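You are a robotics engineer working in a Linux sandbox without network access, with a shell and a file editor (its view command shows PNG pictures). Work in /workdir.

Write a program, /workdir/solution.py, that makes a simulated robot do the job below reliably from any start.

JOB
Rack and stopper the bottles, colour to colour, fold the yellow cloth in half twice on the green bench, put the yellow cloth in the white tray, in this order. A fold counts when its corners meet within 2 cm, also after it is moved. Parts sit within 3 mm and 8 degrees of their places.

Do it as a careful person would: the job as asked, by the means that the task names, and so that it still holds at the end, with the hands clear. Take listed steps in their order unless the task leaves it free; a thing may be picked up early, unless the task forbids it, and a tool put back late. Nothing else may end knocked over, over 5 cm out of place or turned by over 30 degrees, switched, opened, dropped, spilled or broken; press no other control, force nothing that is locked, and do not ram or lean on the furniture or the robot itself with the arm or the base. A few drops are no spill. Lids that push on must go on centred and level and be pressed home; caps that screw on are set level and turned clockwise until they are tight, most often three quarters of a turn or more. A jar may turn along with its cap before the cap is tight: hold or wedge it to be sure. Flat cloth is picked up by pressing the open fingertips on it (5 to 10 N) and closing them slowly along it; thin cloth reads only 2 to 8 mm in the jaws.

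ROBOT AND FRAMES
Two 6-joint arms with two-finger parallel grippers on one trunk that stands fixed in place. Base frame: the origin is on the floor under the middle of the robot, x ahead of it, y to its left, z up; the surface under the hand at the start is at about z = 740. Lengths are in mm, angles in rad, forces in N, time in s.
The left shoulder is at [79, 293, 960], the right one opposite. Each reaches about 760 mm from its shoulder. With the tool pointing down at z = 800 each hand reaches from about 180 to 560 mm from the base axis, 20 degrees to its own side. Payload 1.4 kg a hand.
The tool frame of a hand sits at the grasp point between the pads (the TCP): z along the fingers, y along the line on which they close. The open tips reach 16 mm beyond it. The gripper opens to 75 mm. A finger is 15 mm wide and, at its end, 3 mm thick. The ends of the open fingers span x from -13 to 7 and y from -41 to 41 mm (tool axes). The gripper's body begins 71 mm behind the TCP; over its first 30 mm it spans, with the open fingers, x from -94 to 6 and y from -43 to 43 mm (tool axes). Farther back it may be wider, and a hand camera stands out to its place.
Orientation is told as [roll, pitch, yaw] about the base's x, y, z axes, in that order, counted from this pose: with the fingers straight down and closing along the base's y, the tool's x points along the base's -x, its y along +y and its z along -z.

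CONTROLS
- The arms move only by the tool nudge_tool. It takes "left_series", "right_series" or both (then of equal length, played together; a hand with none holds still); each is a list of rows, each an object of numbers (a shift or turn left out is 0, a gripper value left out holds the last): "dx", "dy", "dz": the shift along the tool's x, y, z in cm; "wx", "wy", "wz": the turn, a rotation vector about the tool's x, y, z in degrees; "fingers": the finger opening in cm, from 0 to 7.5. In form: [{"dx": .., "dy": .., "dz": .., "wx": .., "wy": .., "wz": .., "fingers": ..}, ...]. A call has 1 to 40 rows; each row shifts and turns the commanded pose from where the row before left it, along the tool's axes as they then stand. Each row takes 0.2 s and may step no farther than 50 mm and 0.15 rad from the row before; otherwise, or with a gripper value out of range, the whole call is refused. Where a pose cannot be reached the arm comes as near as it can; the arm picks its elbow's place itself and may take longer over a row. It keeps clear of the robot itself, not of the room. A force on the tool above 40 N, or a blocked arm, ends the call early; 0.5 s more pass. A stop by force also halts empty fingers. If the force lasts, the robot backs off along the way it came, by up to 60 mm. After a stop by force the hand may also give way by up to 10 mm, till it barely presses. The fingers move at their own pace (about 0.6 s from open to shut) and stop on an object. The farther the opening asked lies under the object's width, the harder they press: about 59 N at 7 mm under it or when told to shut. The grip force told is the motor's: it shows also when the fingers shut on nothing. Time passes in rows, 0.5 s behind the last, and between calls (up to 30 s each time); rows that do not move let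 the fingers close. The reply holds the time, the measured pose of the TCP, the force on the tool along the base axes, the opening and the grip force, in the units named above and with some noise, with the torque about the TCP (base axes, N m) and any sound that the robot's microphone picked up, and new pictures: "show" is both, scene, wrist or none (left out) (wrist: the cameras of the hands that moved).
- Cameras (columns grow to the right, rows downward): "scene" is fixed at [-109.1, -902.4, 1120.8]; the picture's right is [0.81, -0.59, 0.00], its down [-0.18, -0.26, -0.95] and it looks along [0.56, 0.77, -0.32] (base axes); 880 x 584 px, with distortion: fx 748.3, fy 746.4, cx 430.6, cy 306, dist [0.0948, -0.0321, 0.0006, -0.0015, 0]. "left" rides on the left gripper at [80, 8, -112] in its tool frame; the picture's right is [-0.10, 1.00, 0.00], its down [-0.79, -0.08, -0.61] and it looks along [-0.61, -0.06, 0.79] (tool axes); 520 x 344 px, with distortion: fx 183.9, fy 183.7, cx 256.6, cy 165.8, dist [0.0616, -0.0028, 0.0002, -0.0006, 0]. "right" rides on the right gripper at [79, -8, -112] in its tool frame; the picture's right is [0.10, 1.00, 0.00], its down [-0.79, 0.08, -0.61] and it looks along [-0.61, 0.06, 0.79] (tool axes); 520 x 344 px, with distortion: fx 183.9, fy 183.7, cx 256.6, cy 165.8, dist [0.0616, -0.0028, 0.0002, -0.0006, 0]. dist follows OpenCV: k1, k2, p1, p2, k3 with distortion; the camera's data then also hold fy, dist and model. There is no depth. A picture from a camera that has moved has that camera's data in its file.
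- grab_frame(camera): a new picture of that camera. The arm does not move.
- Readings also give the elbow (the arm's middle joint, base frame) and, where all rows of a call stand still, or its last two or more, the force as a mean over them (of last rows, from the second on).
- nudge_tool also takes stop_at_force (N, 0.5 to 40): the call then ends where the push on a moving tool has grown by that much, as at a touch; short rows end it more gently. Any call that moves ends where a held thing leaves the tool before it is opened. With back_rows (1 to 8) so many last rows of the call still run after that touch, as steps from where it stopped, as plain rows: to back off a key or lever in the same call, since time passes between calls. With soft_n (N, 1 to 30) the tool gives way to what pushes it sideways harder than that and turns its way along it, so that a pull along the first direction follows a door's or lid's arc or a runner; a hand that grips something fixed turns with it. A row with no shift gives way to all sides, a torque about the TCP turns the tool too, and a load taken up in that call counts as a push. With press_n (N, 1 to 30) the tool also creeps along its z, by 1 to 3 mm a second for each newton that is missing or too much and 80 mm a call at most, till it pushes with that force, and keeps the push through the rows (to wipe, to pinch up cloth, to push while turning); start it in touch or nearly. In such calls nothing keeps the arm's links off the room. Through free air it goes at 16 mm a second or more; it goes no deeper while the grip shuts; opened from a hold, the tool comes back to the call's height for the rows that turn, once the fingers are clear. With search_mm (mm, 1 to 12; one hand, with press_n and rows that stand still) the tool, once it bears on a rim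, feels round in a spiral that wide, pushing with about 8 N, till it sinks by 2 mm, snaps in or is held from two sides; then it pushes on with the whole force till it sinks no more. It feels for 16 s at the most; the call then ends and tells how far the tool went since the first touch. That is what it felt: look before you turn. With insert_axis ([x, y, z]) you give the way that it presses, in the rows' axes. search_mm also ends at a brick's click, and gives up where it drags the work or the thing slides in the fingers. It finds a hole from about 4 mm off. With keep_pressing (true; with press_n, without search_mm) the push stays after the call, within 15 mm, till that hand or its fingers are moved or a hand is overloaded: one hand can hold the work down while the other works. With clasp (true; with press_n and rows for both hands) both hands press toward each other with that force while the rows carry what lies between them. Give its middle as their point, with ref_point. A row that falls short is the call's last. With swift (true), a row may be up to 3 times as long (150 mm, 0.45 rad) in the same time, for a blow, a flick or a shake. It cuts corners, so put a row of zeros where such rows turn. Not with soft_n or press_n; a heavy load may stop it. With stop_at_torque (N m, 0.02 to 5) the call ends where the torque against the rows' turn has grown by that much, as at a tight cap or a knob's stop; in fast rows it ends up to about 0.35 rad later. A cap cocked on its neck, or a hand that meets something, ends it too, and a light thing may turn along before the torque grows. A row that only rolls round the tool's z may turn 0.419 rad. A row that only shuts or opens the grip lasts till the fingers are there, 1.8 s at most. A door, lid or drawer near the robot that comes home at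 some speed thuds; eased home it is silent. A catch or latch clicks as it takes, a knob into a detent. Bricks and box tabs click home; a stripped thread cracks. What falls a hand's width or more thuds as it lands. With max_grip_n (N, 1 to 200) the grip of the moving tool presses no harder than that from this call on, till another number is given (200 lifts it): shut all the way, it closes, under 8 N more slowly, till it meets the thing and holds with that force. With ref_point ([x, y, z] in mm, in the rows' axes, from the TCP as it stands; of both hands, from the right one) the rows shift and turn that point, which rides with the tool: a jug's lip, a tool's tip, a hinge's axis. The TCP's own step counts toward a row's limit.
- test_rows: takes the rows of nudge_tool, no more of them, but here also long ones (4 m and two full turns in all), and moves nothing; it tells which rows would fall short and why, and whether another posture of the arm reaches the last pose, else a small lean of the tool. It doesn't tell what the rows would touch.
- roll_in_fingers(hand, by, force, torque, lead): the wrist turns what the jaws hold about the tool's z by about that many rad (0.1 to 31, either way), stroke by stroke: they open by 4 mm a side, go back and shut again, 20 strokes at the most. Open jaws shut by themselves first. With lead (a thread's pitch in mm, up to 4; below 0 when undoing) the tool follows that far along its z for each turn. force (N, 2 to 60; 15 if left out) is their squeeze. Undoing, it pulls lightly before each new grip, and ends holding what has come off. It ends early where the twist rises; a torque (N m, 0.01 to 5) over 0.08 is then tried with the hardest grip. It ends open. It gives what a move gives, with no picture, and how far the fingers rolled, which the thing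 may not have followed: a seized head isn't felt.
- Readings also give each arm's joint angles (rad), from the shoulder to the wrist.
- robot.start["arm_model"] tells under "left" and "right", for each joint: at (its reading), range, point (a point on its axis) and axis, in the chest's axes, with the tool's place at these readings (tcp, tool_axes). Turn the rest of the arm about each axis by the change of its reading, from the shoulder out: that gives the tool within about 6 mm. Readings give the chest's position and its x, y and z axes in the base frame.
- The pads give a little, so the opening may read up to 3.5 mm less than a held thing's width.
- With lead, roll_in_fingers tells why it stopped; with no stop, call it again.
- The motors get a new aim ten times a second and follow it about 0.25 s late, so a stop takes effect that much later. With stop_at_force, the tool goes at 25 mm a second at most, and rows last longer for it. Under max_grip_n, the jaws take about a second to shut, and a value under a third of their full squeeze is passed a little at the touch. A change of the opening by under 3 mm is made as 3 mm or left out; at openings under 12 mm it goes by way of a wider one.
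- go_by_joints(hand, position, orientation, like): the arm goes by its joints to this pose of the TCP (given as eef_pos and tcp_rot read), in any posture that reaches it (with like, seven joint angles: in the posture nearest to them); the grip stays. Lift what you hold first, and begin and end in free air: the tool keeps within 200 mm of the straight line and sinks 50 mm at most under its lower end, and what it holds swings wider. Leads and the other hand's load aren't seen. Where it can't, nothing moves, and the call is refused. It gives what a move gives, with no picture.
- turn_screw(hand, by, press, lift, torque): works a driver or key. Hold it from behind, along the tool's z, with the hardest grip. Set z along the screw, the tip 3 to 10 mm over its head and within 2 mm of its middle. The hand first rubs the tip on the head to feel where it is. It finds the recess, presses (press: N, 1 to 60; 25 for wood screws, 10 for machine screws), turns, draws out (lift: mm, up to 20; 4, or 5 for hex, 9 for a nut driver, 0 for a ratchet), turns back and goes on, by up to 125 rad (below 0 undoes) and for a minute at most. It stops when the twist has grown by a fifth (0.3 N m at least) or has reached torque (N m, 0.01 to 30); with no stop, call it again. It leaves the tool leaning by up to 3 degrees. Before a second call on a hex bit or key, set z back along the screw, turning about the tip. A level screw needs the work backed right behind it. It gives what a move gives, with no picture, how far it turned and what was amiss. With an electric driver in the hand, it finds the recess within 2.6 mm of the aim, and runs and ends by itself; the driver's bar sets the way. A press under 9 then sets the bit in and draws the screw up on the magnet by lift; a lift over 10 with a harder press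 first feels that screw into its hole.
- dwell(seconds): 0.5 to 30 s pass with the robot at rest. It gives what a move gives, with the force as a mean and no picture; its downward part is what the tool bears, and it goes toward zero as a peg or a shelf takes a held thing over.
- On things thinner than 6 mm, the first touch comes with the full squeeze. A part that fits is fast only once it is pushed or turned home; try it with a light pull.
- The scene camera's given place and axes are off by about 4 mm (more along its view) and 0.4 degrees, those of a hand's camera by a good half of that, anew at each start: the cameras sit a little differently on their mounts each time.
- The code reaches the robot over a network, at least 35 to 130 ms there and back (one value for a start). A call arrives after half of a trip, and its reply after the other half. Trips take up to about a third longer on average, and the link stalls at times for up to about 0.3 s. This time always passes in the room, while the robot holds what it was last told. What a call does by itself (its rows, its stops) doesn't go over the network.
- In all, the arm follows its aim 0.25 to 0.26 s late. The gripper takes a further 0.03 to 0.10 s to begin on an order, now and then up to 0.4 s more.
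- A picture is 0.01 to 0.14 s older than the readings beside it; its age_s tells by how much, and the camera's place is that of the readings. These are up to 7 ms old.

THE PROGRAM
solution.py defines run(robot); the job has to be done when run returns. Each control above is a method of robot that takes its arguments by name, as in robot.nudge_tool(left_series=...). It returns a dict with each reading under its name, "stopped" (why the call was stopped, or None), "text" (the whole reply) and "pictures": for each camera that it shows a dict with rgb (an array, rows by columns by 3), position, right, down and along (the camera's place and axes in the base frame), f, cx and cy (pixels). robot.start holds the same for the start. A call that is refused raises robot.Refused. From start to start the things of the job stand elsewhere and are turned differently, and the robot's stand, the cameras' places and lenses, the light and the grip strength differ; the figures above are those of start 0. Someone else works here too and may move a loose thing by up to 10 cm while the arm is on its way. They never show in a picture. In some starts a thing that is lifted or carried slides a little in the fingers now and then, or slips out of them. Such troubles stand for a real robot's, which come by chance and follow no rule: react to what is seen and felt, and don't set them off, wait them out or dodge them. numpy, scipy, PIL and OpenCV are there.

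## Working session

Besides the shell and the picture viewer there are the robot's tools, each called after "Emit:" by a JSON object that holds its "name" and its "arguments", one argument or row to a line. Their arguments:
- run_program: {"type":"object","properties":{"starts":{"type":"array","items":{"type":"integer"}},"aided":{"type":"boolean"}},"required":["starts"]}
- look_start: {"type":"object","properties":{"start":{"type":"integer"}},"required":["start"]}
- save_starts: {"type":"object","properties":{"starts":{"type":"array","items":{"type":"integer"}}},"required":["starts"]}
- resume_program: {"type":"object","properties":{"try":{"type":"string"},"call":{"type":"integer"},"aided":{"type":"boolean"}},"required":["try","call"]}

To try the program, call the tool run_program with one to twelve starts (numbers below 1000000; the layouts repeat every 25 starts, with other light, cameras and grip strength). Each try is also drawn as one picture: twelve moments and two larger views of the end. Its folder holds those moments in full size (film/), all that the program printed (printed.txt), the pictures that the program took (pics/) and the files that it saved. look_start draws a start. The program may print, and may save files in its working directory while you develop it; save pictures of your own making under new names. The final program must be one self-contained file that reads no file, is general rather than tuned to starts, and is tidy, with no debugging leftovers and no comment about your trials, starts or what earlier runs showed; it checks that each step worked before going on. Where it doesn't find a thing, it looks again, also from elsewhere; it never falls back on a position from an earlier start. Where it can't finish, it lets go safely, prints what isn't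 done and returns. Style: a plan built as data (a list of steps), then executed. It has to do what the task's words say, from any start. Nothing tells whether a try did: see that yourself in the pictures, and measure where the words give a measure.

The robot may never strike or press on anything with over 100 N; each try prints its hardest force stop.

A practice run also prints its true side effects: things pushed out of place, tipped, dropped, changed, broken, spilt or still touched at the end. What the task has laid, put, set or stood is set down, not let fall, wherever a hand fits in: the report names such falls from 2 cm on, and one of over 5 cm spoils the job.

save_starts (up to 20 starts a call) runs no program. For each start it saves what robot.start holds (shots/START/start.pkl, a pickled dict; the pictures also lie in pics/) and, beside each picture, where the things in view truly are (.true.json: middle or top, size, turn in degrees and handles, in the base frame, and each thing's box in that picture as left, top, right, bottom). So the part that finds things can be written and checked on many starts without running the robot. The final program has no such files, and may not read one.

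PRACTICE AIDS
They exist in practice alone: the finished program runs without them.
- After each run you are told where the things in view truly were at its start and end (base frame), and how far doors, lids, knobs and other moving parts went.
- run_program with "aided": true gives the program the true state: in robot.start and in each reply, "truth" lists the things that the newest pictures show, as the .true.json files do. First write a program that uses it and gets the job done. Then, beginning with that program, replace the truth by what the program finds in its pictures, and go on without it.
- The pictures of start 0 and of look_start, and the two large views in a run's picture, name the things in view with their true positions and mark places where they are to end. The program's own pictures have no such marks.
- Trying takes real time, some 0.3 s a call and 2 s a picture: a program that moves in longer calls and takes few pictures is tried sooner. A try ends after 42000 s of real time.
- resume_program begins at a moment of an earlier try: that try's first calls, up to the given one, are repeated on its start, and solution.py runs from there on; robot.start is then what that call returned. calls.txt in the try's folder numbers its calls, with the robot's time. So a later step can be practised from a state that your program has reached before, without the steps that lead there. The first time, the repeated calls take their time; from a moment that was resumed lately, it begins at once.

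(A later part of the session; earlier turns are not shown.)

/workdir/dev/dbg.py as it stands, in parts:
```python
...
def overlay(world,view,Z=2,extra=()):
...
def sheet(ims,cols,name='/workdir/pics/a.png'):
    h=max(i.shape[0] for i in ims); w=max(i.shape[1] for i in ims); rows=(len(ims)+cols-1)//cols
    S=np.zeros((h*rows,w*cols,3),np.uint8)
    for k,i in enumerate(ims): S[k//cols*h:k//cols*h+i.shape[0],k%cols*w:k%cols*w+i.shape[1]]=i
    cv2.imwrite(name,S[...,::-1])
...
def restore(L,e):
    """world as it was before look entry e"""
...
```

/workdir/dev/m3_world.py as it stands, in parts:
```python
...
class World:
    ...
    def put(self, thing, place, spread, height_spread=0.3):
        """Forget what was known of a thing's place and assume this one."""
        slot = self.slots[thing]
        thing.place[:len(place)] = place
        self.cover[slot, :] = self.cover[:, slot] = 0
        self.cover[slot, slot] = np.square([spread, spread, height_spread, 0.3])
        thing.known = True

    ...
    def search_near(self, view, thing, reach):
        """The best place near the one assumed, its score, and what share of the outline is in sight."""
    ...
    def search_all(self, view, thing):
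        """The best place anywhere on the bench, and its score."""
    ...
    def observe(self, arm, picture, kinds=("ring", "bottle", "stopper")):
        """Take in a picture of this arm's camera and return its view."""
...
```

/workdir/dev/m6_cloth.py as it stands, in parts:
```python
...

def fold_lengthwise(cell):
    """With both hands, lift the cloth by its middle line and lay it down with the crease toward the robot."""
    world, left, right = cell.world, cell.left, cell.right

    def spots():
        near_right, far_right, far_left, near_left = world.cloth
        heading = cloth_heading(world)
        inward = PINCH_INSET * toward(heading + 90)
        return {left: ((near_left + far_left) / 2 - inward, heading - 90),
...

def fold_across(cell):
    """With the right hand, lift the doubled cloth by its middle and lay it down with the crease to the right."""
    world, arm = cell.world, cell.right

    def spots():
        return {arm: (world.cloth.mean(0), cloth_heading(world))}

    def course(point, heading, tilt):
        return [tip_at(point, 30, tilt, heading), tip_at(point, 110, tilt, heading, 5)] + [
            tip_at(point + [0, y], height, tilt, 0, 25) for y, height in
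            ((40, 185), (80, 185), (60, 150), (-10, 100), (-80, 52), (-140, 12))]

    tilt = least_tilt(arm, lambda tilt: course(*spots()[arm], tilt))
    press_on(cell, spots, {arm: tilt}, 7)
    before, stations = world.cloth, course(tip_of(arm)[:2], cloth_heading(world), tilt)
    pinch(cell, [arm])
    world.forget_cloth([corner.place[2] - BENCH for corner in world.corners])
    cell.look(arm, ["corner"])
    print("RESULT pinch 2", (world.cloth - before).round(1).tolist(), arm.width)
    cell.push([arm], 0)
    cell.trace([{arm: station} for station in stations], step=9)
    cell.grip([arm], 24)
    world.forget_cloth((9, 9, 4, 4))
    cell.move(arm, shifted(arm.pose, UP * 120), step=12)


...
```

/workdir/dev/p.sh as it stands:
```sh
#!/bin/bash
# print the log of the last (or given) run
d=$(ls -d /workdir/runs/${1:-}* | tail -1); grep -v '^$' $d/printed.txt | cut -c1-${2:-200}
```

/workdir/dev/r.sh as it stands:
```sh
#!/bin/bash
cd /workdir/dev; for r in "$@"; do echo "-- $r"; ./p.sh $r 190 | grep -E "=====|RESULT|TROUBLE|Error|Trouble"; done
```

```bash
cd /workdir/dev; ./r.sh 029 030 031
```

```text
-- 029
RESULT flat (np.float64(297.34193479591374), np.float64(337.12983526685673)) 0.18196060791778734 corners [[367, -126, 741], [664, -129, 742], [662, 210, 741], [364, 206, 746]] pairs 297 298 
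RESULT pinch 1 [[16.0, -3.6], [-19.3, -0.6], [-19.3, 0.3], [17.1, 3.0]] 2.2 2.2
RESULT half (np.float64(149.70757804937983), np.float64(342.16208377274046)) 0.05448686143040504 corners [[426, -127, 741], [429, -130, 745], [428, 209, 742], [425, 210, 741]] pairs 6 3 far 
RESULT pinch 2 [[-0.0, 0.0], [-13.1, 14.6], [-11.1, -14.3], [-0.0, 0.0]] 2.9
RESULT quarter (np.float64(153.8885452248959), np.float64(171.53211870226244)) 8.401001308139115 corners [[413, 58, 741], [388, 16, 741], [415, 62, 743], [402, 68, 741]] pairs 49 14 far 54
RESULT scoop [ 365.  -107.8] 5.258135365625985 2.6
RESULT end corners [[563, -209, 746], [567, -218, 745], [569, -212, 747], [554, -203, 747]] pairs 10 17 far 20
-- 030
-- 031ls: cannot access '/workdir/runs/030*': No such file or directory
grep: /printed.txt: No such file or directory
ls: cannot access '/workdir/runs/031*': No such file or directory
grep: /printed.txt: No such file or directory
```

```bash
cd /workdir/dev; cat > r.sh <<'E'
#!/bin/bash
for r in "$@"; do for d in /workdir/runs/${r}*; do echo "-- $(basename $d)"; grep -E "${G:-=====|RESULT|TROUBLE|Error|Trouble|STOPPED}" $d/printed.txt | sed 's/np.float64//g; s/\([0-9]\.[0-9]\)[0-9]*/\1/g' | cut -c1-${W:-200}; done; done
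E
./r.sh 029; ./p.sh 029_start0 230 | tail -42
```

```text
-- 029_start0
    raise Trouble("cannot find the white tray")
<run_path>.Trouble: cannot find the white tray
-- 029_start2
RESULT flat ((296.4), (334.8)) 0.1 corners [[367, -226, 741], [664, -229, 742], [662, 110, 741], [364, 106, 746]] pairs 297 298 far 450
RESULT pinch 1 [[18.1, -3.3], [-17.6, -0.8], [-16.7, -0.4], [18.9, 3.1]] 2.2 2.2
RESULT half ((147.6), (342.6)) 0.2 corners [[424, -225, 741], [431, -227, 744], [427, 112, 742], [424, 112, 741]] pairs 8 3 far 339
RESULT pinch 2 [[-0.0, 0.0], [-9.2, 16.8], [-10.5, -13.7], [-0.0, 0.0]] 3.6
RESULT quarter ((146.8), (174.2)) -3.0 corners [[413, -41, 742], [427, -54, 741], [433, -46, 741], [426, -43, 741]] pairs 19 8 far 21
RESULT scoop [ 353.8 -207.3] -1.6 3.6
RESULT end corners [[565, -306, 747], [575, -314, 745], [581, -310, 747], [576, -308, 746]] pairs 13 5 far 16
-- 029_start5
RESULT flat ((297.3), (337.1)) 0.1 corners [[367, -126, 741], [664, -129, 742], [662, 210, 741], [364, 206, 746]] pairs 297 298 far 450
RESULT pinch 1 [[16.0, -3.6], [-19.3, -0.6], [-19.3, 0.3], [17.1, 3.0]] 2.2 2.2
RESULT half ((149.7), (342.1)) 0.0 corners [[426, -127, 741], [429, -130, 745], [428, 209, 742], [425, 210, 741]] pairs 6 3 far 340
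RESULT pinch 2 [[-0.0, 0.0], [-13.1, 14.6], [-11.1, -14.3], [-0.0, 0.0]] 2.9
RESULT quarter ((153.8), (171.5)) 8.4 corners [[413, 58, 741], [388, 16, 741], [415, 62, 743], [402, 68, 741]] pairs 49 14 far 54
RESULT scoop [ 365.  -107.8] 5.2 2.6
RESULT end corners [[563, -209, 746], [567, -218, 745], [569, -212, 747], [554, -203, 747]] pairs 10 17 far 20
#4 8s move<survey:1004 L[460.7 197.7 926.9] t22 w75.0 F[1. 0. 0.] 
#5 8s look_both<look:961<survey:1005 L[460.8 197.9 926.8] t22 w75.0 F[-3.  1. -0.] 
   seen XXXXXXXXX.  corr [ 1.2 -0.1 -1.2] [ 0.2 -0.1 -1.6] 
#6 12s move<find_cloth:1216 L[392.  -21.9 923.8] t16 w19.5 F[1. 1. 1.] 
#7 12s look_both<look:961<find_cloth:1217 L[392.  -21.9 923.6] t16 w19.5 F[-1.  3. -0.] 
   seen XXXXXXXXXX *[ 361 -328    2] *[ 658 -336    2] - *[362   5   2] corr [-0.9  2.  -2. ] [ 0.3 -0.2 -0.4] 
#8 15s move<find_cloth:1216 L[353.1 -94.7 926.4] t18 w19.5 F[-4.  5. -2.] 
#9 16s look_both<look:961<find_cloth:1217 L[353.1 -94.9 926.6] t18 w19.5 F[-3.  5. -2.] 
   seen .XXXXXXXX. *[ 361 -329    2] [ 659 -337    2] - *[362   5   2] corr [-0.8 -0.6 -0.3] [-0.1  0.1 -0.1] 
#10 19s move<find_cloth:1216 L[452.9  45.1 926.4] t14 w19.5 F[-6.  4. -2.] 
#11 20s look_both<look:961<find_cloth:1217 L[452.9  45.1 926.5] t14 w19.5 F[-5.  2. -1.] 
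   seen XXXXXXXXX. [ 362 -329    2] *[ 661 -337    2] - [363   5   2] corr [-0.4 -1.1  0.2] [-0.1 -0.1 -0. ] 
#12 23s move<find_cloth:1216 L[ 333.2 -162.7  926.8] t18 w19.5 F[ 4. -5.  2.] 
#13 24s look_both<look:961<find_cloth:1217 L[ 332.4 -162.7  926. ] t18 w19.5 F[ 1. -1.  0.] 
   seen ..XXXXXX.. *[ 361 -329    2] [ 661 -337    2] *[658   5   2] *[362   5   3] corr [ 0.2  1.2 -0.3] [0.2 0.1 0.1] 
#14 27s move<find_cloth:1216 L[390.4 114.5 921.2] t13 w19.5 F[ 4. -4.  1.] 
#15 28s look_both<look:961<find_cloth:1217 L[390.1 114.8 921.2] t13 w19.5 F[ 3. -2.  1.] 
   seen XXXXX.XXX. [ 360 -329    2] *[ 659 -337    2] [658   4   2] *[362   6   3] corr [-0.6 -0.5  0.3] [-0.   0.1 -0.2] 
#16 31s move_both<park:928 L[311.2 316.9 939.4] t16 w75.0 F[ 5. -0.  1.] 
#17 33s move<find_tray:1193 R[ 401.2 -381.9  949.7] t12 w75.0 F[-6.  2. -2.] 
#18 33s look_both<look:961<find_tray:1194 R[ 401.3 -381.7  949.8] t12 w75.0 F[-3.  1. -1.] 
   seen ...XXXXX.. *[ 367 -328    2] *[ 666 -334    2] *[666   8   0] [365   6   3] corr [-0.4 -4.7  6. ] [ 0.6 -3.   0.3] 
#19 36s move<find_tray:1193 R[ 401.7 -260.1  949.1] t12 w75.0 F[-2.  0. -1.] 
#20 36s look_both<look:961<find_tray:1194 R[ 401.7 -259.8  949. ] t12 w75.0 F[-3. -1. -2.] 
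   seen .XXXXXXXX. *[ 367 -328    2] *[ 666 -333    2] *[665   9   0] *[365   7   3] corr [ 1.7 -0.3  1.3] [-0.2  0.3 -0.1] 
#21 39s move<find_tray:1193 R[ 398.8 -480.7  950.3] t12 w75.0 F[-4.  3. -2.] 
#22 40s look_both<look:961<find_tray:1194 R[ 398.8 -480.8  950.4] t12 w75.0 F[-3.  2. -1.] 
   seen ...X...... *[ 367 -327    2] [ 666 -333    2] *[665   9   0] [365   7   3] corr [ 0.3 -0.2  0.7] [ 0.2 -0.3  0.2] 
#23 44s move<find_tray:1193 R[ 398.5 -139.   948.2] t12 w75.0 F[-4. -2. -1.] 
#24 45s look_both<look:961<find_tray:1194 R[ 398.6 -138.9  948.8] t12 w75.0 F[-3. -2. -2.] 
   seen XXXXXXXXX. *[ 368 -328    2] [ 667 -333    2] [665  10   1] *[365   7   3] corr [ 0.6  1.  -1.1] [-0.5  0.2 -0.1] 
Traceback (most recent call last):
  File "solution.py", line 1461, in run
    try: main(robot)
         ~~~~^^^^^^^
  File "solution.py", line 1471, in main
    find_tray(cell)
    ~~~~~~~~~^^^^^^
  File "solution.py", line 1198, in find_tray
    raise Trouble("cannot find the white tray")
<run_path>.Trouble: cannot find the white tray
real time 39
```

```bash
cd /workdir/dev; ./p.sh 029_start5 210 | sed -n '14,200p' | sed 's/move_both/mb/; s/look_both/lb/; s/fold_lengthwise/f1/; s/fold_across/f2/'
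```

```text
#9 17s lb<look:961<find_cloth:1217 L[392.5 118.6 926.8] t12 w19.7 F[-3.  2. -1.] 
   seen XXXXXXXXXX *[ 370 -129    2] *[ 669 -133    2] - *[367 206   2] corr [0.5 0.7 0.7] [ 0.2 -0.2  0.2] 
#10 20s move<find_cloth:1216 L[423.7  38.5 925.3] t15 w19.7 F[-5.  4. -1.] 
#11 21s lb<look:961<find_cloth:1217 L[423.7  38.5 925.4] t15 w19.7 F[-3.  3. -2.] 
   seen ..XX.XXX.X *[ 368 -127    2] [ 664 -132    2] *[662 207   2] [367 207   2] corr [-0.9 -0.2 -2.3] [ 0.4  0.2 -0.2] 
#12 22s move<find_cloth:1216 L[355.7  79.1 923.1] t13 w19.7 F[ 6. -3.  1.] 
#13 23s lb<look:961<find_cloth:1217 L[355.2  79.  922.8] t13 w19.7 F[ 4. -2.  1.] 
   seen .XXXXXXXXX *[ 366 -127    2] [ 662 -132    2] [662 206   2] *[366 207   2] corr [-1.  -0.3 -0.3] [-0.3  0.  -0.3] 
#14 25s move<find_cloth:1216 L[456.7 155.9 925.6] t11 w19.7 F[-6.  2. -2.] 
#15 26s lb<look:961<find_cloth:1217 L[456.8 156.  925.7] t12 w19.7 F[-4.  1. -2.] 
   seen XXXXXXXXXX [ 369 -127    1] *[ 665 -130    2] [662 207   2] [367 207   2] corr [-0.2 -0.9 -0.2] [ 0.1 -0.1  0.1] 
#16 28s move<find_cloth:1216 L[333.8  40.6 924.9] t14 w19.7 F[ 4. -2. -0.] 
#17 29s lb<look:961<find_cloth:1217 L[334.   40.6 925.2] t14 w19.7 F[ 3. -3.  1.] 
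   seen .XXXXXXXXX *[ 368 -127    1] [ 665 -131    2] *[662 208   2] *[367 207   2] corr [0.4 0.9 0.2] [-0.   0.1  0.1] 
#18 32s mb<park:928 L[309.9 314.4 940.5] t15 w75.0 F[3. 1. 1.] 
#19 34s move<find_tray:1193 R[ 401.  -379.6  950.7] t12 w75.0 F[-6.  2. -3.] 
#20 35s lb<look:961<find_tray:1194 R[ 401.1 -379.6  950.8] t12 w75.0 F[-3.  2. -1.] 
   seen .........X *[ 366 -125    1] *[ 664 -130    1] *[658 208   4] [366 209   2] corr [ 3.1 -0.8 -0.1] [ 1.4  2.1 -1.4] 
#21 38s move<find_tray:1202 R[ 395.8 -340.1  889.7] t5 w75.0 F[ 0. -0.  1.] 
#22 38s lb<look:961<find_tray:1203 R[ 395.7 -340.   889.7] t5 w75.0 F[ 1. -1.  2.] 
   seen XX.......X *[ 367 -127    1] [ 665 -131    1] [661 208   2] *[366 208   3] corr [-0.6  0.7 -0.6] [-0.3 -0.6 -0.5] 
#23 43s move<find_tray:1202 R[ 457.2 -219.5  910.6] t20 w75.0 F[-3. -1. -1.] 
#24 44s lb<look:961<find_tray:1203 R[ 457.2 -219.5  910.6] t20 w75.0 F[-3. -1. -0.] 
   seen .........X [ 366 -126    1] *[ 664 -132    1] [661 208   2] [366 208   3] corr [-4.8 -3.6  1.2] [ 0.2 -0.3 -0.3] 
#25 47s move<find_tray:1202 R[ 385.4 -190.4  929. ] t15 w75.0 F[5. 2. 1.] 
#26 48s lb<look:961<find_tray:1203 R[ 384.7 -190.   928.2] t15 w75.0 F[3. 1. 0.] 
   seen XXXXXXXXXX *[ 367 -126    1] *[ 664 -132    1] [661 208   2] *[366 208   3] corr [4.5 2.1 1.2] [-0.4 -0.  -0. ] 
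#27 50s move<find_cloth:1216 R[389.3 -63.7 924.3] t14 w20.1 F[-4. -3. -1.] 
#28 51s lb<look:961<find_cloth:1217 R[389.3 -63.7 924.4] t14 w20.1 F[-2. -3. -1.] 
   seen XXXXXXXXXX *[ 367 -126    1] [ 664 -132    1] *[662 207   2] *[366 208   3] corr [-0.4 -0.8  0.1] [-0.2 -0.1  0. ] 
#29 53s move<find_cloth:1216 R[421.1  41.  927. ] t17 w20.1 F[-3. -3. -1.] 
#30 54s lb<look:961<find_cloth:1217 R[421.1  41.  926.9] t17 w20.1 F[-3. -3. -1.] 
   seen XXXXXXXXX. [ 367 -126    1] *[ 664 -132    1] [663 207   2] *[366 208   3] corr [ 0.2  0.5 -0.7] [-0.3  0.1 -0. ] 
#31 57s mb<park:928 R[ 309.8 -314.8  940.7] t15 w75.0 F[2. 1. 1.] 
RESULT flat (np.float64(297.34193479591374), np.float64(337.12983526685673)) 0.18196060791778734 corners [[367, -126, 741], [664, -129, 742], [662, 210, 741], [364, 206, 746]] pairs 297 298 far 450
#32 62s mb<press_on:1236<f1:1288 L[510.1 185.6 886.1] t18 w42.0 F[-6.  3. -1.] R[ 510.6 -108.   886.4] t18 w42.0 F[-4. -3. -0.] 
#33 63s lb<press_on:1237<f1:1288 L[510.4 185.4 886.2] t18 w42.0 F[-4.  2. -2.] R[ 510.6 -108.   886.4] t18 w42.0 F[-5. -2. -1.] 
   seen .......... [ 366 -126    1] [ 664 -133    1] *[663 208   2] *[366 208   3] corr [ 1.5  0.4 -0.9] [-0.1 -0.3 -0.1] 
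   seen .......... *[ 366 -126    1] *[ 664 -132    1] [663 208   2] [366 208   3] corr [ 0.4 -0.6 -1.1] [ 0.3 -0.  -0.1] 
#34 64s mb<press_on:1236<f1:1288 L[513.1 184.5 827.4] t11 w42.0 F[-8.  2. -0.] R[ 516.3 -108.2  828.4] t11 w42.0 F[-2. -1.  1.] 
#35 65s lb<press_on:1237<f1:1288 L[513.5 184.7 827.5] t11 w42.0 F[-4.  1.  0.] R[ 516.3 -108.3  828.3] t11 w42.0 F[-3. -1. -1.] 
   seen .......... [ 366 -126    1] [ 664 -132    1] *[664 209   1] *[365 208   3] corr [-0.4 -1.9 -0.3] [-0.1 -0.  -0.1] 
   seen .......... *[ 366 -126    1] *[ 664 -132    1] [664 209   1] [365 208   3] corr [-0.9  1.4 -0.6] [0.1 0.1 0.2] 
#36 66s mb<press_on:1236<f1:1288 L[515.3 187.3 787.3] t10 w42.0 F[-7.  1.  1.] R[ 516.4 -106.9  787.7] t10 w42.0 F[-8. -4.  1.] 
#37 67s lb<press_on:1237<f1:1288 L[515.5 187.3 787.4] t10 w42.0 F[-5.  1. -0.] R[ 516.7 -106.8  787.9] t10 w42.0 F[-5. -2.  1.] 
   seen ..X....... [ 366 -126    1] [ 664 -132    1] *[665 210   0] *[365 208   3] corr [-0.1  0.7  0.1] [ 0.2 -0.2  0.2] 
   seen .......... *[ 366 -127    1] *[ 664 -133    1] [665 210   0] [365 208   3] corr [ 0.1  0.2 -0.7] [ 0. -0. -0.] 
#38 69s mb<press_on:1239<f1:1288 L[514.5 187.  765.6] t10 w42.0 F[-2.  1.  2.] R[ 514.6 -108.2  766.9] t10 w42.0 F[0. 0. 2.] 
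#39 70s mb<press_on:1240<f1:1288 L[513.6 186.8 758.3] t10 w42.0 F[-1.  0.  3.] R[ 514.4 -108.9  759.3] t10 w42.0 F[-1.  0.  3.] 
#40 72s push<press_on:1241<f1:1288 L[512.8 186.  756.5] t10 w42.0 F[-1.  1.  9.] R[ 514.1 -109.   758.3] t10 w42.0 F[4. 3. 9.] 
#41 72s lb<press_on:1244<f1:1288 L[512.9 187.2 757.2] t10 w42.0 F[ 0. -1.  8.] R[ 513.9 -109.3  758.2] t10 w42.0 F[4. 2. 8.] 
   seen .......... [ 365 -127    1] [ 664 -132    1] *[664 210   0] *[364 208   3] corr [0.1 0.6 0.6] [-0.  -0.1  0.1] 
   seen .......... *[ 365 -127    1] *[ 664 -132    1] [664 210   0] [364 208   3] corr [ 0.2 -0.   0.4] [-0.  -0.1  0. ] 
#42 74s push<press_on:1249<f1:1288 L[513.  187.6 757.6] t10 w42.0 F[ 3. -1.  9.] R[ 513.7 -109.3  758.5] t10 w42.0 F[-0.  0.  9.] 
#43 82s pinch<f1:1292 L[512.8 187.7 757.7] t10 w2.2 F[ 2. -1. 10.] R[ 512.5 -109.4  758.3] t10 w2.2 F[-2.  0. 10.] 
   CLOTH [[383, -129, 741], [645, -130, 742], [643, 210, 741], [380, 210, 746]] 
#44 83s lb<f1:1294 L[512.8 187.7 757.7] t10 w2.2 F[ 2. -1. 10.] R[ 512.5 -109.4  758.3] t10 w2.2 F[-0.  0.  9.] 
   seen .......... - - *[645 210   0] *[381 211   3] corr [-0.  0.  0.] [-0.  0. -0.] 
   seen .......... *[ 381 -130    1] *[ 644 -133    1] [645 210   0] [381 211   3] corr [-0. -0.  0.] [-0.  0. -0.] 
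RESULT pinch 1 [[16.0, -3.6], [-19.3, -0.6], [-19.3, 0.3], [17.1, 3.0]] 2.2 2.2
#45 84s push<f1:1296 L[512.7 187.6 759.5] t10 w2.2 F[-3.  1.  3.] R[ 513.4 -109.7  760.1] t10 w2.2 F[7. 4. 4.] 
#46 93s trace<f1:1297 L[347.7 186.1 818.5] t14 w2.2 F[1. 0. 1.] R[ 346.3 -110.   817.2] t14 w2.0 F[-0. -1.  2.] 
   CLOTH [[459, -125, 741], [463, -129, 744], [461, 209, 741], [453, 210, 741]] 
#47 95s trace<f1:1297 L[292.5 186.4 765.8] t10 w2.0 F[-1.  0.  3.] R[ 291.8 -110.   765.7] t10 w2.0 F[-0. -1.  2.] 
   CLOTH [[426, -127, 741], [429, -130, 745], [427, 209, 742], [425, 210, 741]] 
#48 96s grip<f1:1298 L[291.2 185.9 765.4] t10 w24.1 F[0. 0. 1.] R[ 290.9 -109.2  765.8] t10 w24.1 F[ 0. -0.  1.] 
   CLOTH [[426, -127, 741], [429, -130, 745], [428, 209, 742], [425, 210, 741]] 
#49 99s mb<f1:1300 L[291.1 185.5 866.1] t10 w24.1 F[ 0.  0. -2.] R[ 289.6 -109.   864.3] t10 w24.1 F[ 1. -0. -2.] 
#50 100s lb<f1:1301 L[291.2 185.4 866.1] t10 w24.1 F[-0.  1. -2.] R[ 289.6 -109.   864.4] t10 w24.1 F[ 0.  1. -2.] 
   seen .......... - - *[428 211   3] *[279 207   5] corr [-0.6  0.1  0.1] [-0.   0.2 -0. ] 
   seen .......... *[ 280 -132    5] *[ 429 -133    3] [428 211   3] [279 207   5] corr [-0.2 -0.5  0.5] [-0.   0.1 -0. ] 
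#51 101s move<rise:987<park:927 L[290.2 185.7 912.1] t10 w24.1 F[ 1. -0. -2.] 
#52 102s move<rise:987<park:927 R[ 289.5 -109.9  910.4] t10 w24.1 F[-0. -0. -3.] 
#53 107s mb<park:928<f1:1302 L[308.  314.7 939.7] t15 w75.0 F[-0. -0. -0.] R[ 310.4 -314.4  941.7] t15 w75.0 F[-3.  1. -3.] 
#54 110s move<find_cloth:1216 R[252.9 -63.5 922.7] t13 w19.7 F[-3. -3. -0.] 
#55 110s lb<look:961<find_cloth:1217 R[252.9 -63.5 922.8] t13 w19.7 F[-2. -2. -1.] 
   seen XXXXXXXXXX *[ 281 -132    7] *[ 429 -134    3] *[430 210   1] *[278 208   7] corr [-0.8 -0.2  0.4] [ 0.  -0.2  0.1] 
#56 112s move<find_cloth:1216 R[262.3  43.8 925.2] t17 w19.7 F[-1. -5. -1.] 
#57 113s lb<look:961<find_cloth:1217 R[262.1  43.9 925.4] t17 w19.7 F[-1. -2. -2.] 
   seen XXX.XXXXX. *[ 281 -133    9] *[ 428 -134    5] *[431 209   1] *[278 208   7] corr [-0.6  1.2  1.1] [-0.   0.1  0. ] 
RESULT half (np.float64(149.70757804937983), np.float64(342.16208377274046)) 0.05448686143040504 corners [[426, -127, 741], [429, -130, 745], [428, 209, 742], [425, 210, 741]] pairs 6 3 far 340
#58 115s mb<press_on:1236<f2:1318 R[355.7  37.8 887.9] t10 w41.8 F[-4. -6. -2.] 
#59 116s lb<press_on:1237<f2:1318 R[355.8  37.9 888. ] t10 w41.8 F[-4. -3. -1.] 
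   seen XXXXXXXXXX [ 281 -133    9] *[ 428 -134    5] *[430 210   1] *[278 209   8] corr [-1.1  0.9 -0.5] [0.1 0.4 0.2] 
#60 118s mb<press_on:1236<f2:1318 R[355.5  38.6 828.2] t10 w41.8 F[1. 1. 2.] 
#61 118s lb<press_on:1237<f2:1318 R[355.6  38.4 828.2] t10 w41.8 F[ 0. -0.  1.] 
   seen .XX.XXXXX. [ 281 -133    9] *[ 428 -134    5] *[430 210   1] *[278 208   9] corr [ 0.5 -0.  -0.4] [-0.1  0.   0. ] 
#62 120s mb<press_on:1236<f2:1318 R[355.9  37.6 787.8] t10 w41.8 F[0. 0. 2.] 
#63 120s lb<press_on:1237<f2:1318 R[355.6  37.2 787.3] t10 w41.8 F[ 0. -0.  2.] 
   seen ..X.XXXXX. [ 281 -133    9] *[ 428 -134    6] *[430 210   2] [278 208   9] corr [ 0.1 -0.8 -0.6] [-0.  0.  0.] 
#64 122s mb<press_on:1239<f2:1318 R[354.1  35.3 765. ] t10 w41.8 F[-3. -2.  3.] 
#65 123s mb<press_on:1240<f2:1318 R[356.3  37.  761.9] t10 w41.7 F[-3. -3.  4.] 
#66 124s push<press_on:1241<f2:1318 R[355.1  37.1 761.1] t10 w41.7 F[ 1.  1. 10.] 
#67 125s lb<press_on:1244<f2:1318 R[355.5  37.  760.2] t10 w41.7 F[ 1.  1. 10.] 
   seen .......... [ 281 -133    9] *[ 429 -134    5] *[430 210   2] [278 208   9] corr [ 0.4 -0.3  0.3] [-0.  -0.  -0.1] 
#68 126s push<press_on:1249<f2:1318 R[355.7  36.6 760.6] t10 w41.8 F[ 2.  2. 11.] 
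#69 134s pinch<f2:1320 R[356.2  37.4 760.8] t10 w2.9 F[ 0. -1.  9.] 
   CLOTH [[414, -114, 741], [417, -116, 745], [418, 195, 742], [416, 196, 741]] 
#70 135s lb<look:961<f2:1322 R[356.2  37.4 760.8] t10 w2.9 F[ 0. -0. 10.] 
   seen .......... - *[ 416 -120    5] *[419 195   2] - corr [ 0. -0.  0.] [ 0. -0. -0.] 
RESULT pinch 2 [[-0.0, 0.0], [-13.1, 14.6], [-11.1, -14.3], [-0.0, 0.0]] 2.9
#71 136s push<f2:1324 R[356.4  38.6 762. ] t10 w2.9 F[-1. -0.  4.] 
#72 145s trace<f2:1325 R[356.9  32.  861.3] t26 w2.7 F[3. 3. 0.] 
   CLOTH [[407, 126, 741], [393, 77, 741], [415, 134, 741], [390, 137, 741]] 
#73 150s trace<f2:1325 R[ 358.3 -106.3  769.3] t28 w2.9 F[-1.  1.  3.] 
   CLOTH [[413, 58, 741], [388, 16, 741], [415, 63, 742], [402, 68, 741]] 
#74 151s grip<f2:1326 R[ 357.2 -106.9  767.2] t28 w24.0 F[-0.  1.  2.] 
   CLOTH [[413, 58, 741], [388, 16, 741], [415, 62, 743], [402, 68, 741]] 
#75 154s move<f2:1328 R[ 357.1 -107.1  884.8] t28 w24.0 F[ 1.  1. -3.] 
#76 156s move<rise:987<find_cloth:1211 R[ 356.  -107.9  909.6] t28 w24.0 F[ 1. -1. -2.] 
#77 157s move<find_cloth:1216 R[ 254.5 -106.5  925.8] t13 w19.9 F[1. 1. 1.] 
#78 158s lb<look:961<find_cloth:1217 R[ 254.4 -106.3  925.8] t13 w19.9 F[ 2.  1. -0.] 
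   seen XXXXXXXXXX *[ 286 -124    9] - *[414  58   4] *[274  53   4] corr [-0.2 -1.4  1. ] [ 0.2 -0.3 -0.1] 
#79 160s move<find_cloth:1216 R[262.7 -23.1 924.9] t15 w19.9 F[-2. -4. -2.] 
#80 161s lb<look:961<find_cloth:1217 R[262.7 -23.  925. ] t15 w19.9 F[-2. -3. -1.] 
   seen XXXXXXXXX. *[ 284 -126   13] *[ 448 -111    9] [414  58   4] *[272  49   7] corr [-0.   0.7  1.1] [-0.3 -0.  -0.1] 
#81 162s move<find_cloth:1216 R[255.4 -69.8 924.5] t13 w19.9 F[ 2.  5. -0.] 
#82 163s lb<look:961<find_cloth:1217 R[255.5 -70.1 924.9] t13 w19.9 F[2. 2. 0.] 
   seen XXXXXXXXXX *[ 284 -126   13] [ 448 -111    9] *[414  58   4] *[273  49   7] corr [-0.3  0.2 -0.9] [0.1 0.  0.3] 
#83 165s move<find_cloth:1216 R[ 303.2 -151.5  925.5] t11 w19.9 F[-1. -0.  0.] 
#84 166s lb<look:961<find_cloth:1217 R[ 303.4 -151.8  925.5] t11 w19.9 F[-3. -1. -2.] 
   seen .XXXXXXXXX *[ 284 -125   15] [ 449 -110    9] *[411  57   7] *[271  47  12] corr [ 1.  -0.6 -0.1] [ 0.  -0.1  0. ] 
#85 168s move<find_cloth:1216 R[256.6 -25.5 924.8] t15 w19.9 F[-1. -2. -0.] 
#86 169s lb<look:961<find_cloth:1217 R[256.3 -25.2 924.8] t15 w19.9 F[-2. -3.  0.] 
   seen XXXXXXXXX. *[ 283 -125   16] *[ 449 -110    9] [412  57   7] *[270  46  13] corr [-0.7  0.1  1.1] [-0.   0.1 -0.2] 
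RESULT quarter (np.float64(153.8885452248959), np.float64(171.53211870226244)) 8.401001308139115 corners [[413, 58, 741], [388, 16, 741], [415, 62, 743], [402, 68, 741]] pairs 49 14 far 54
#87 171s move<scoop:1336<lay_in_tray:1360 R[ 368.8 -124.5  813.1] t36 w35.9 F[-3. -0.  1.] 
#88 173s move<scoop:1337<lay_in_tray:1360 R[ 366.8 -126.3  771.7] t36 w35.9 F[1. 0. 2.] 
#89 176s move<scoop:1338<lay_in_tray:1360 R[ 367.1 -121.2  769.2] t33 w36.0 F[ -4. -12.  13.] 
#90 181s scoop<lay_in_tray:1360 R[ 371.3 -111.3  764.6] t39 w2.6 F[-1. -1.  4.] 
   CLOTH [[413, 59, 741], [388, 17, 741], [419, 56, 742], [404, 65, 741]] 
RESULT scoop [ 365.  -107.8] 5.258135365625985 2.6
#91 190s trace<lay_in_tray:1364 R[ 510.8 -338.6  797.1] t22 w2.0 F[ 0. -1.  0.] 
   CLOTH [[564, -188, 746], [568, -197, 745], [570, -191, 747], [554, -181, 747]] 
#92 191s trace<lay_in_tray:1364 R[ 509.9 -365.2  778.3] t18 w2.0 F[-4.  2.  2.] 
   CLOTH [[563, -209, 746], [567, -218, 745], [569, -212, 747], [553, -202, 747]] 
#93 192s grip<lay_in_tray:1365 R[ 510.3 -366.3  778.2] t18 w26.2 F[-4.  2.  1.] 
#94 195s move<lay_in_tray:1367 R[ 509.4 -365.4  844. ] t18 w26.2 F[-0.  1. -1.] 
   CLOTH [[563, -209, 746], [567, -218, 745], [569, -212, 747], [554, -203, 747]] 
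#95 196s move<rise:987<park:927 R[ 508.  -364.2  907.6] t18 w26.2 F[-0.  0. -2.] 
#96 198s mb<park:928 R[ 308.9 -316.5  941.5] t15 w75.0 F[ 4. -0.  2.] 
#97 199s snap R[ 308.9 -316.3  941.5] t15 w75.0 F[ 3. -1.  1.] 
RESULT end corners [[563, -209, 746], [567, -218, 745], [569, -212, 747], [554, -203, 747]] pairs 10 17 far 20
real time 353
```

View /workdir/runs/029_start5/film.png

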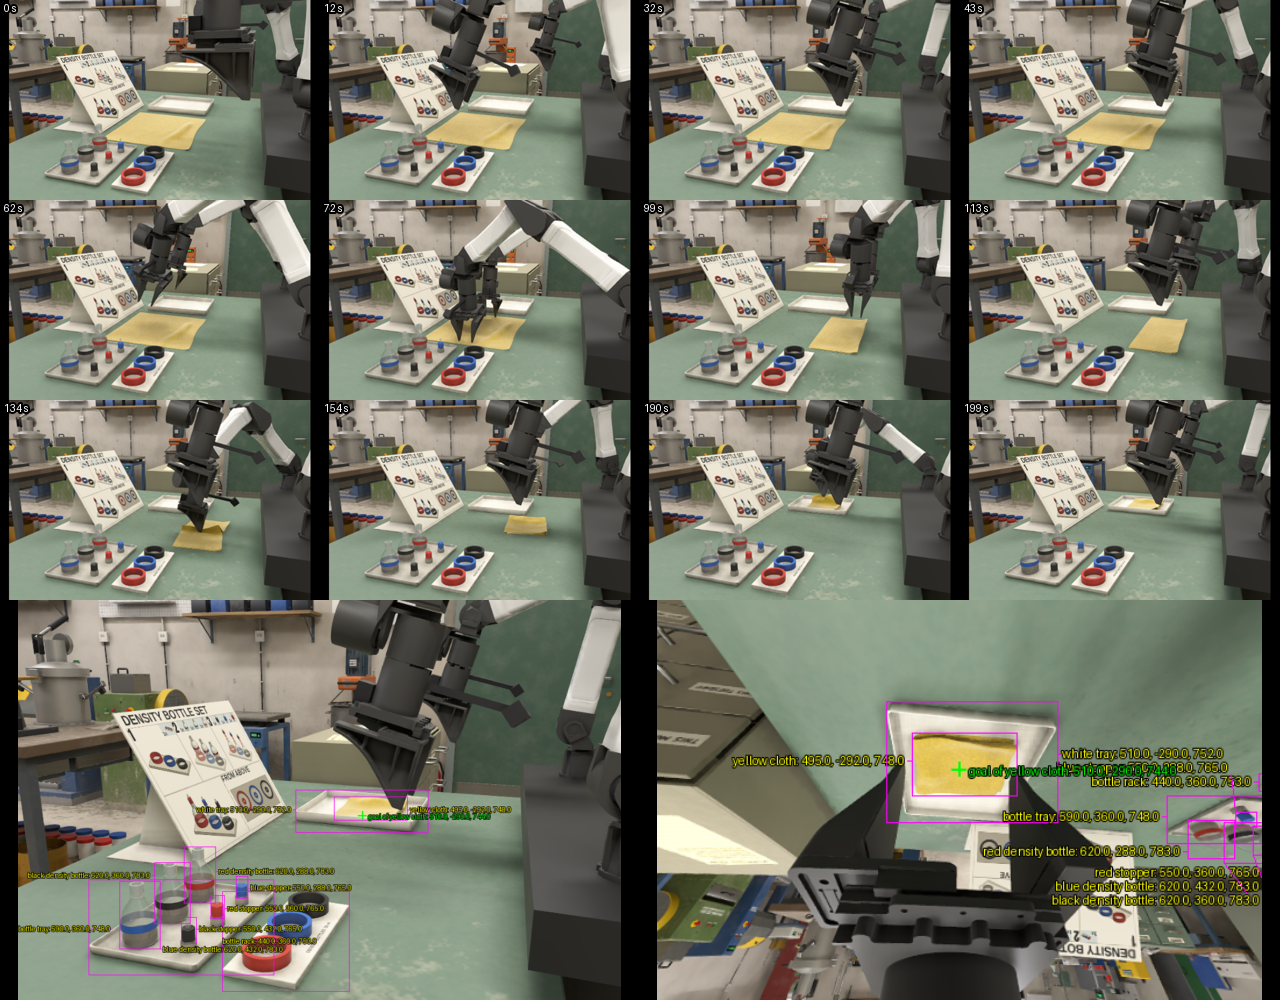

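```bash
cd /workdir/dev; python3 - <<'E'
from dbg import *
ims=[]
for run,calls in (('029_start5',[70,78,84]),('029_start0',[18,22,13])):
    L=pickle.load(open('/workdir/runs/%s/log.pkl'%run,'rb'))
    for e in L:
        if e[0]=='look' and e[1] in calls:
            W=restore(L,e); v=W.observe(W.arms[e[2]],e[3],*e[5]); I=overlay(W,v,1); cv2.putText(I,str(e[1]),(4,18),0,.6,(255,0,0),2); ims.append(I)
sheet(ims,3)
E
```

```text
(no output)
```

View /workdir/pics/a.png

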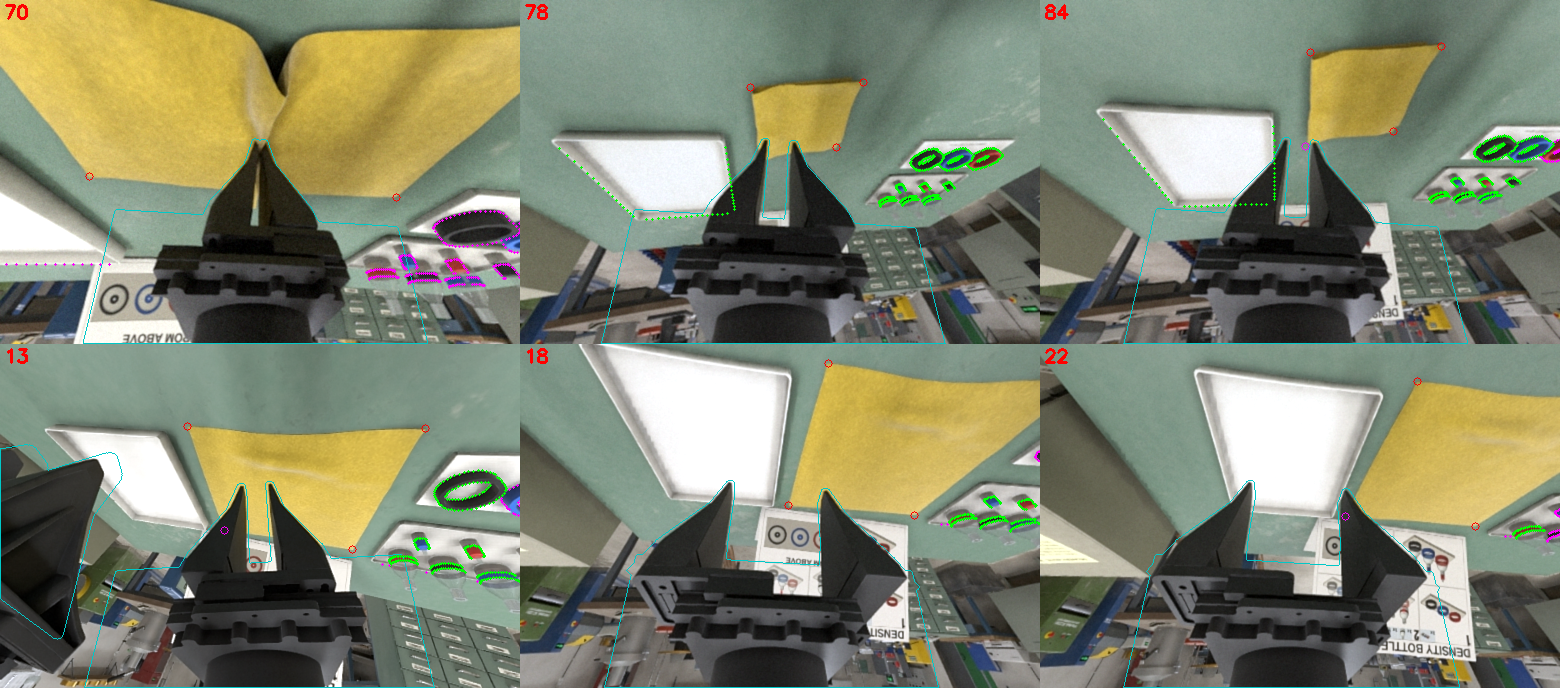

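```bash
cd /workdir/dev; python3 - <<'E'
from dbg import *
ims=[]
for run,calls in (('029_start0',[18,20,22]),):
    L=pickle.load(open('/workdir/runs/%s/log.pkl'%run,'rb'))
    for e in L:
        if e[0]=='look' and e[1] in calls:
            W=restore(L,e); v=W.observe(W.arms[e[2]],e[3],*e[5]); t=W['white tray']
            print(W.search_all(v,t))
            W.put(t,[510,-490,740,0],5); print(W.search_near(v,t,20))
            ims.append(overlay(W,v,1)); ims.append(np.dstack([(v.shares[k]*255).astype(np.uint8) for k in ('white','green','yellow')]))
sheet(ims,2)
E
```

```text
(array([530.79, 167.96, 740.  ,  -0.  ]), 0.0)
(array([ 511.67, -493.33,  740.  ,    0.  ]), np.float64(0.9639495993560215), np.float64(0.90625))
(array([526., 140., 740.,   0.]), np.float64(0.7150536113315159))
(array([ 510., -490.,  740.,    0.]), np.float64(0.9328319842998798), np.float64(0.734375))
(array([530.49, 168.95, 740.  ,  -0.  ]), 0.0)
(array([ 511.67, -491.67,  740.  ,    0.  ]), np.float64(0.9391663869222006), np.float64(0.859375))
```

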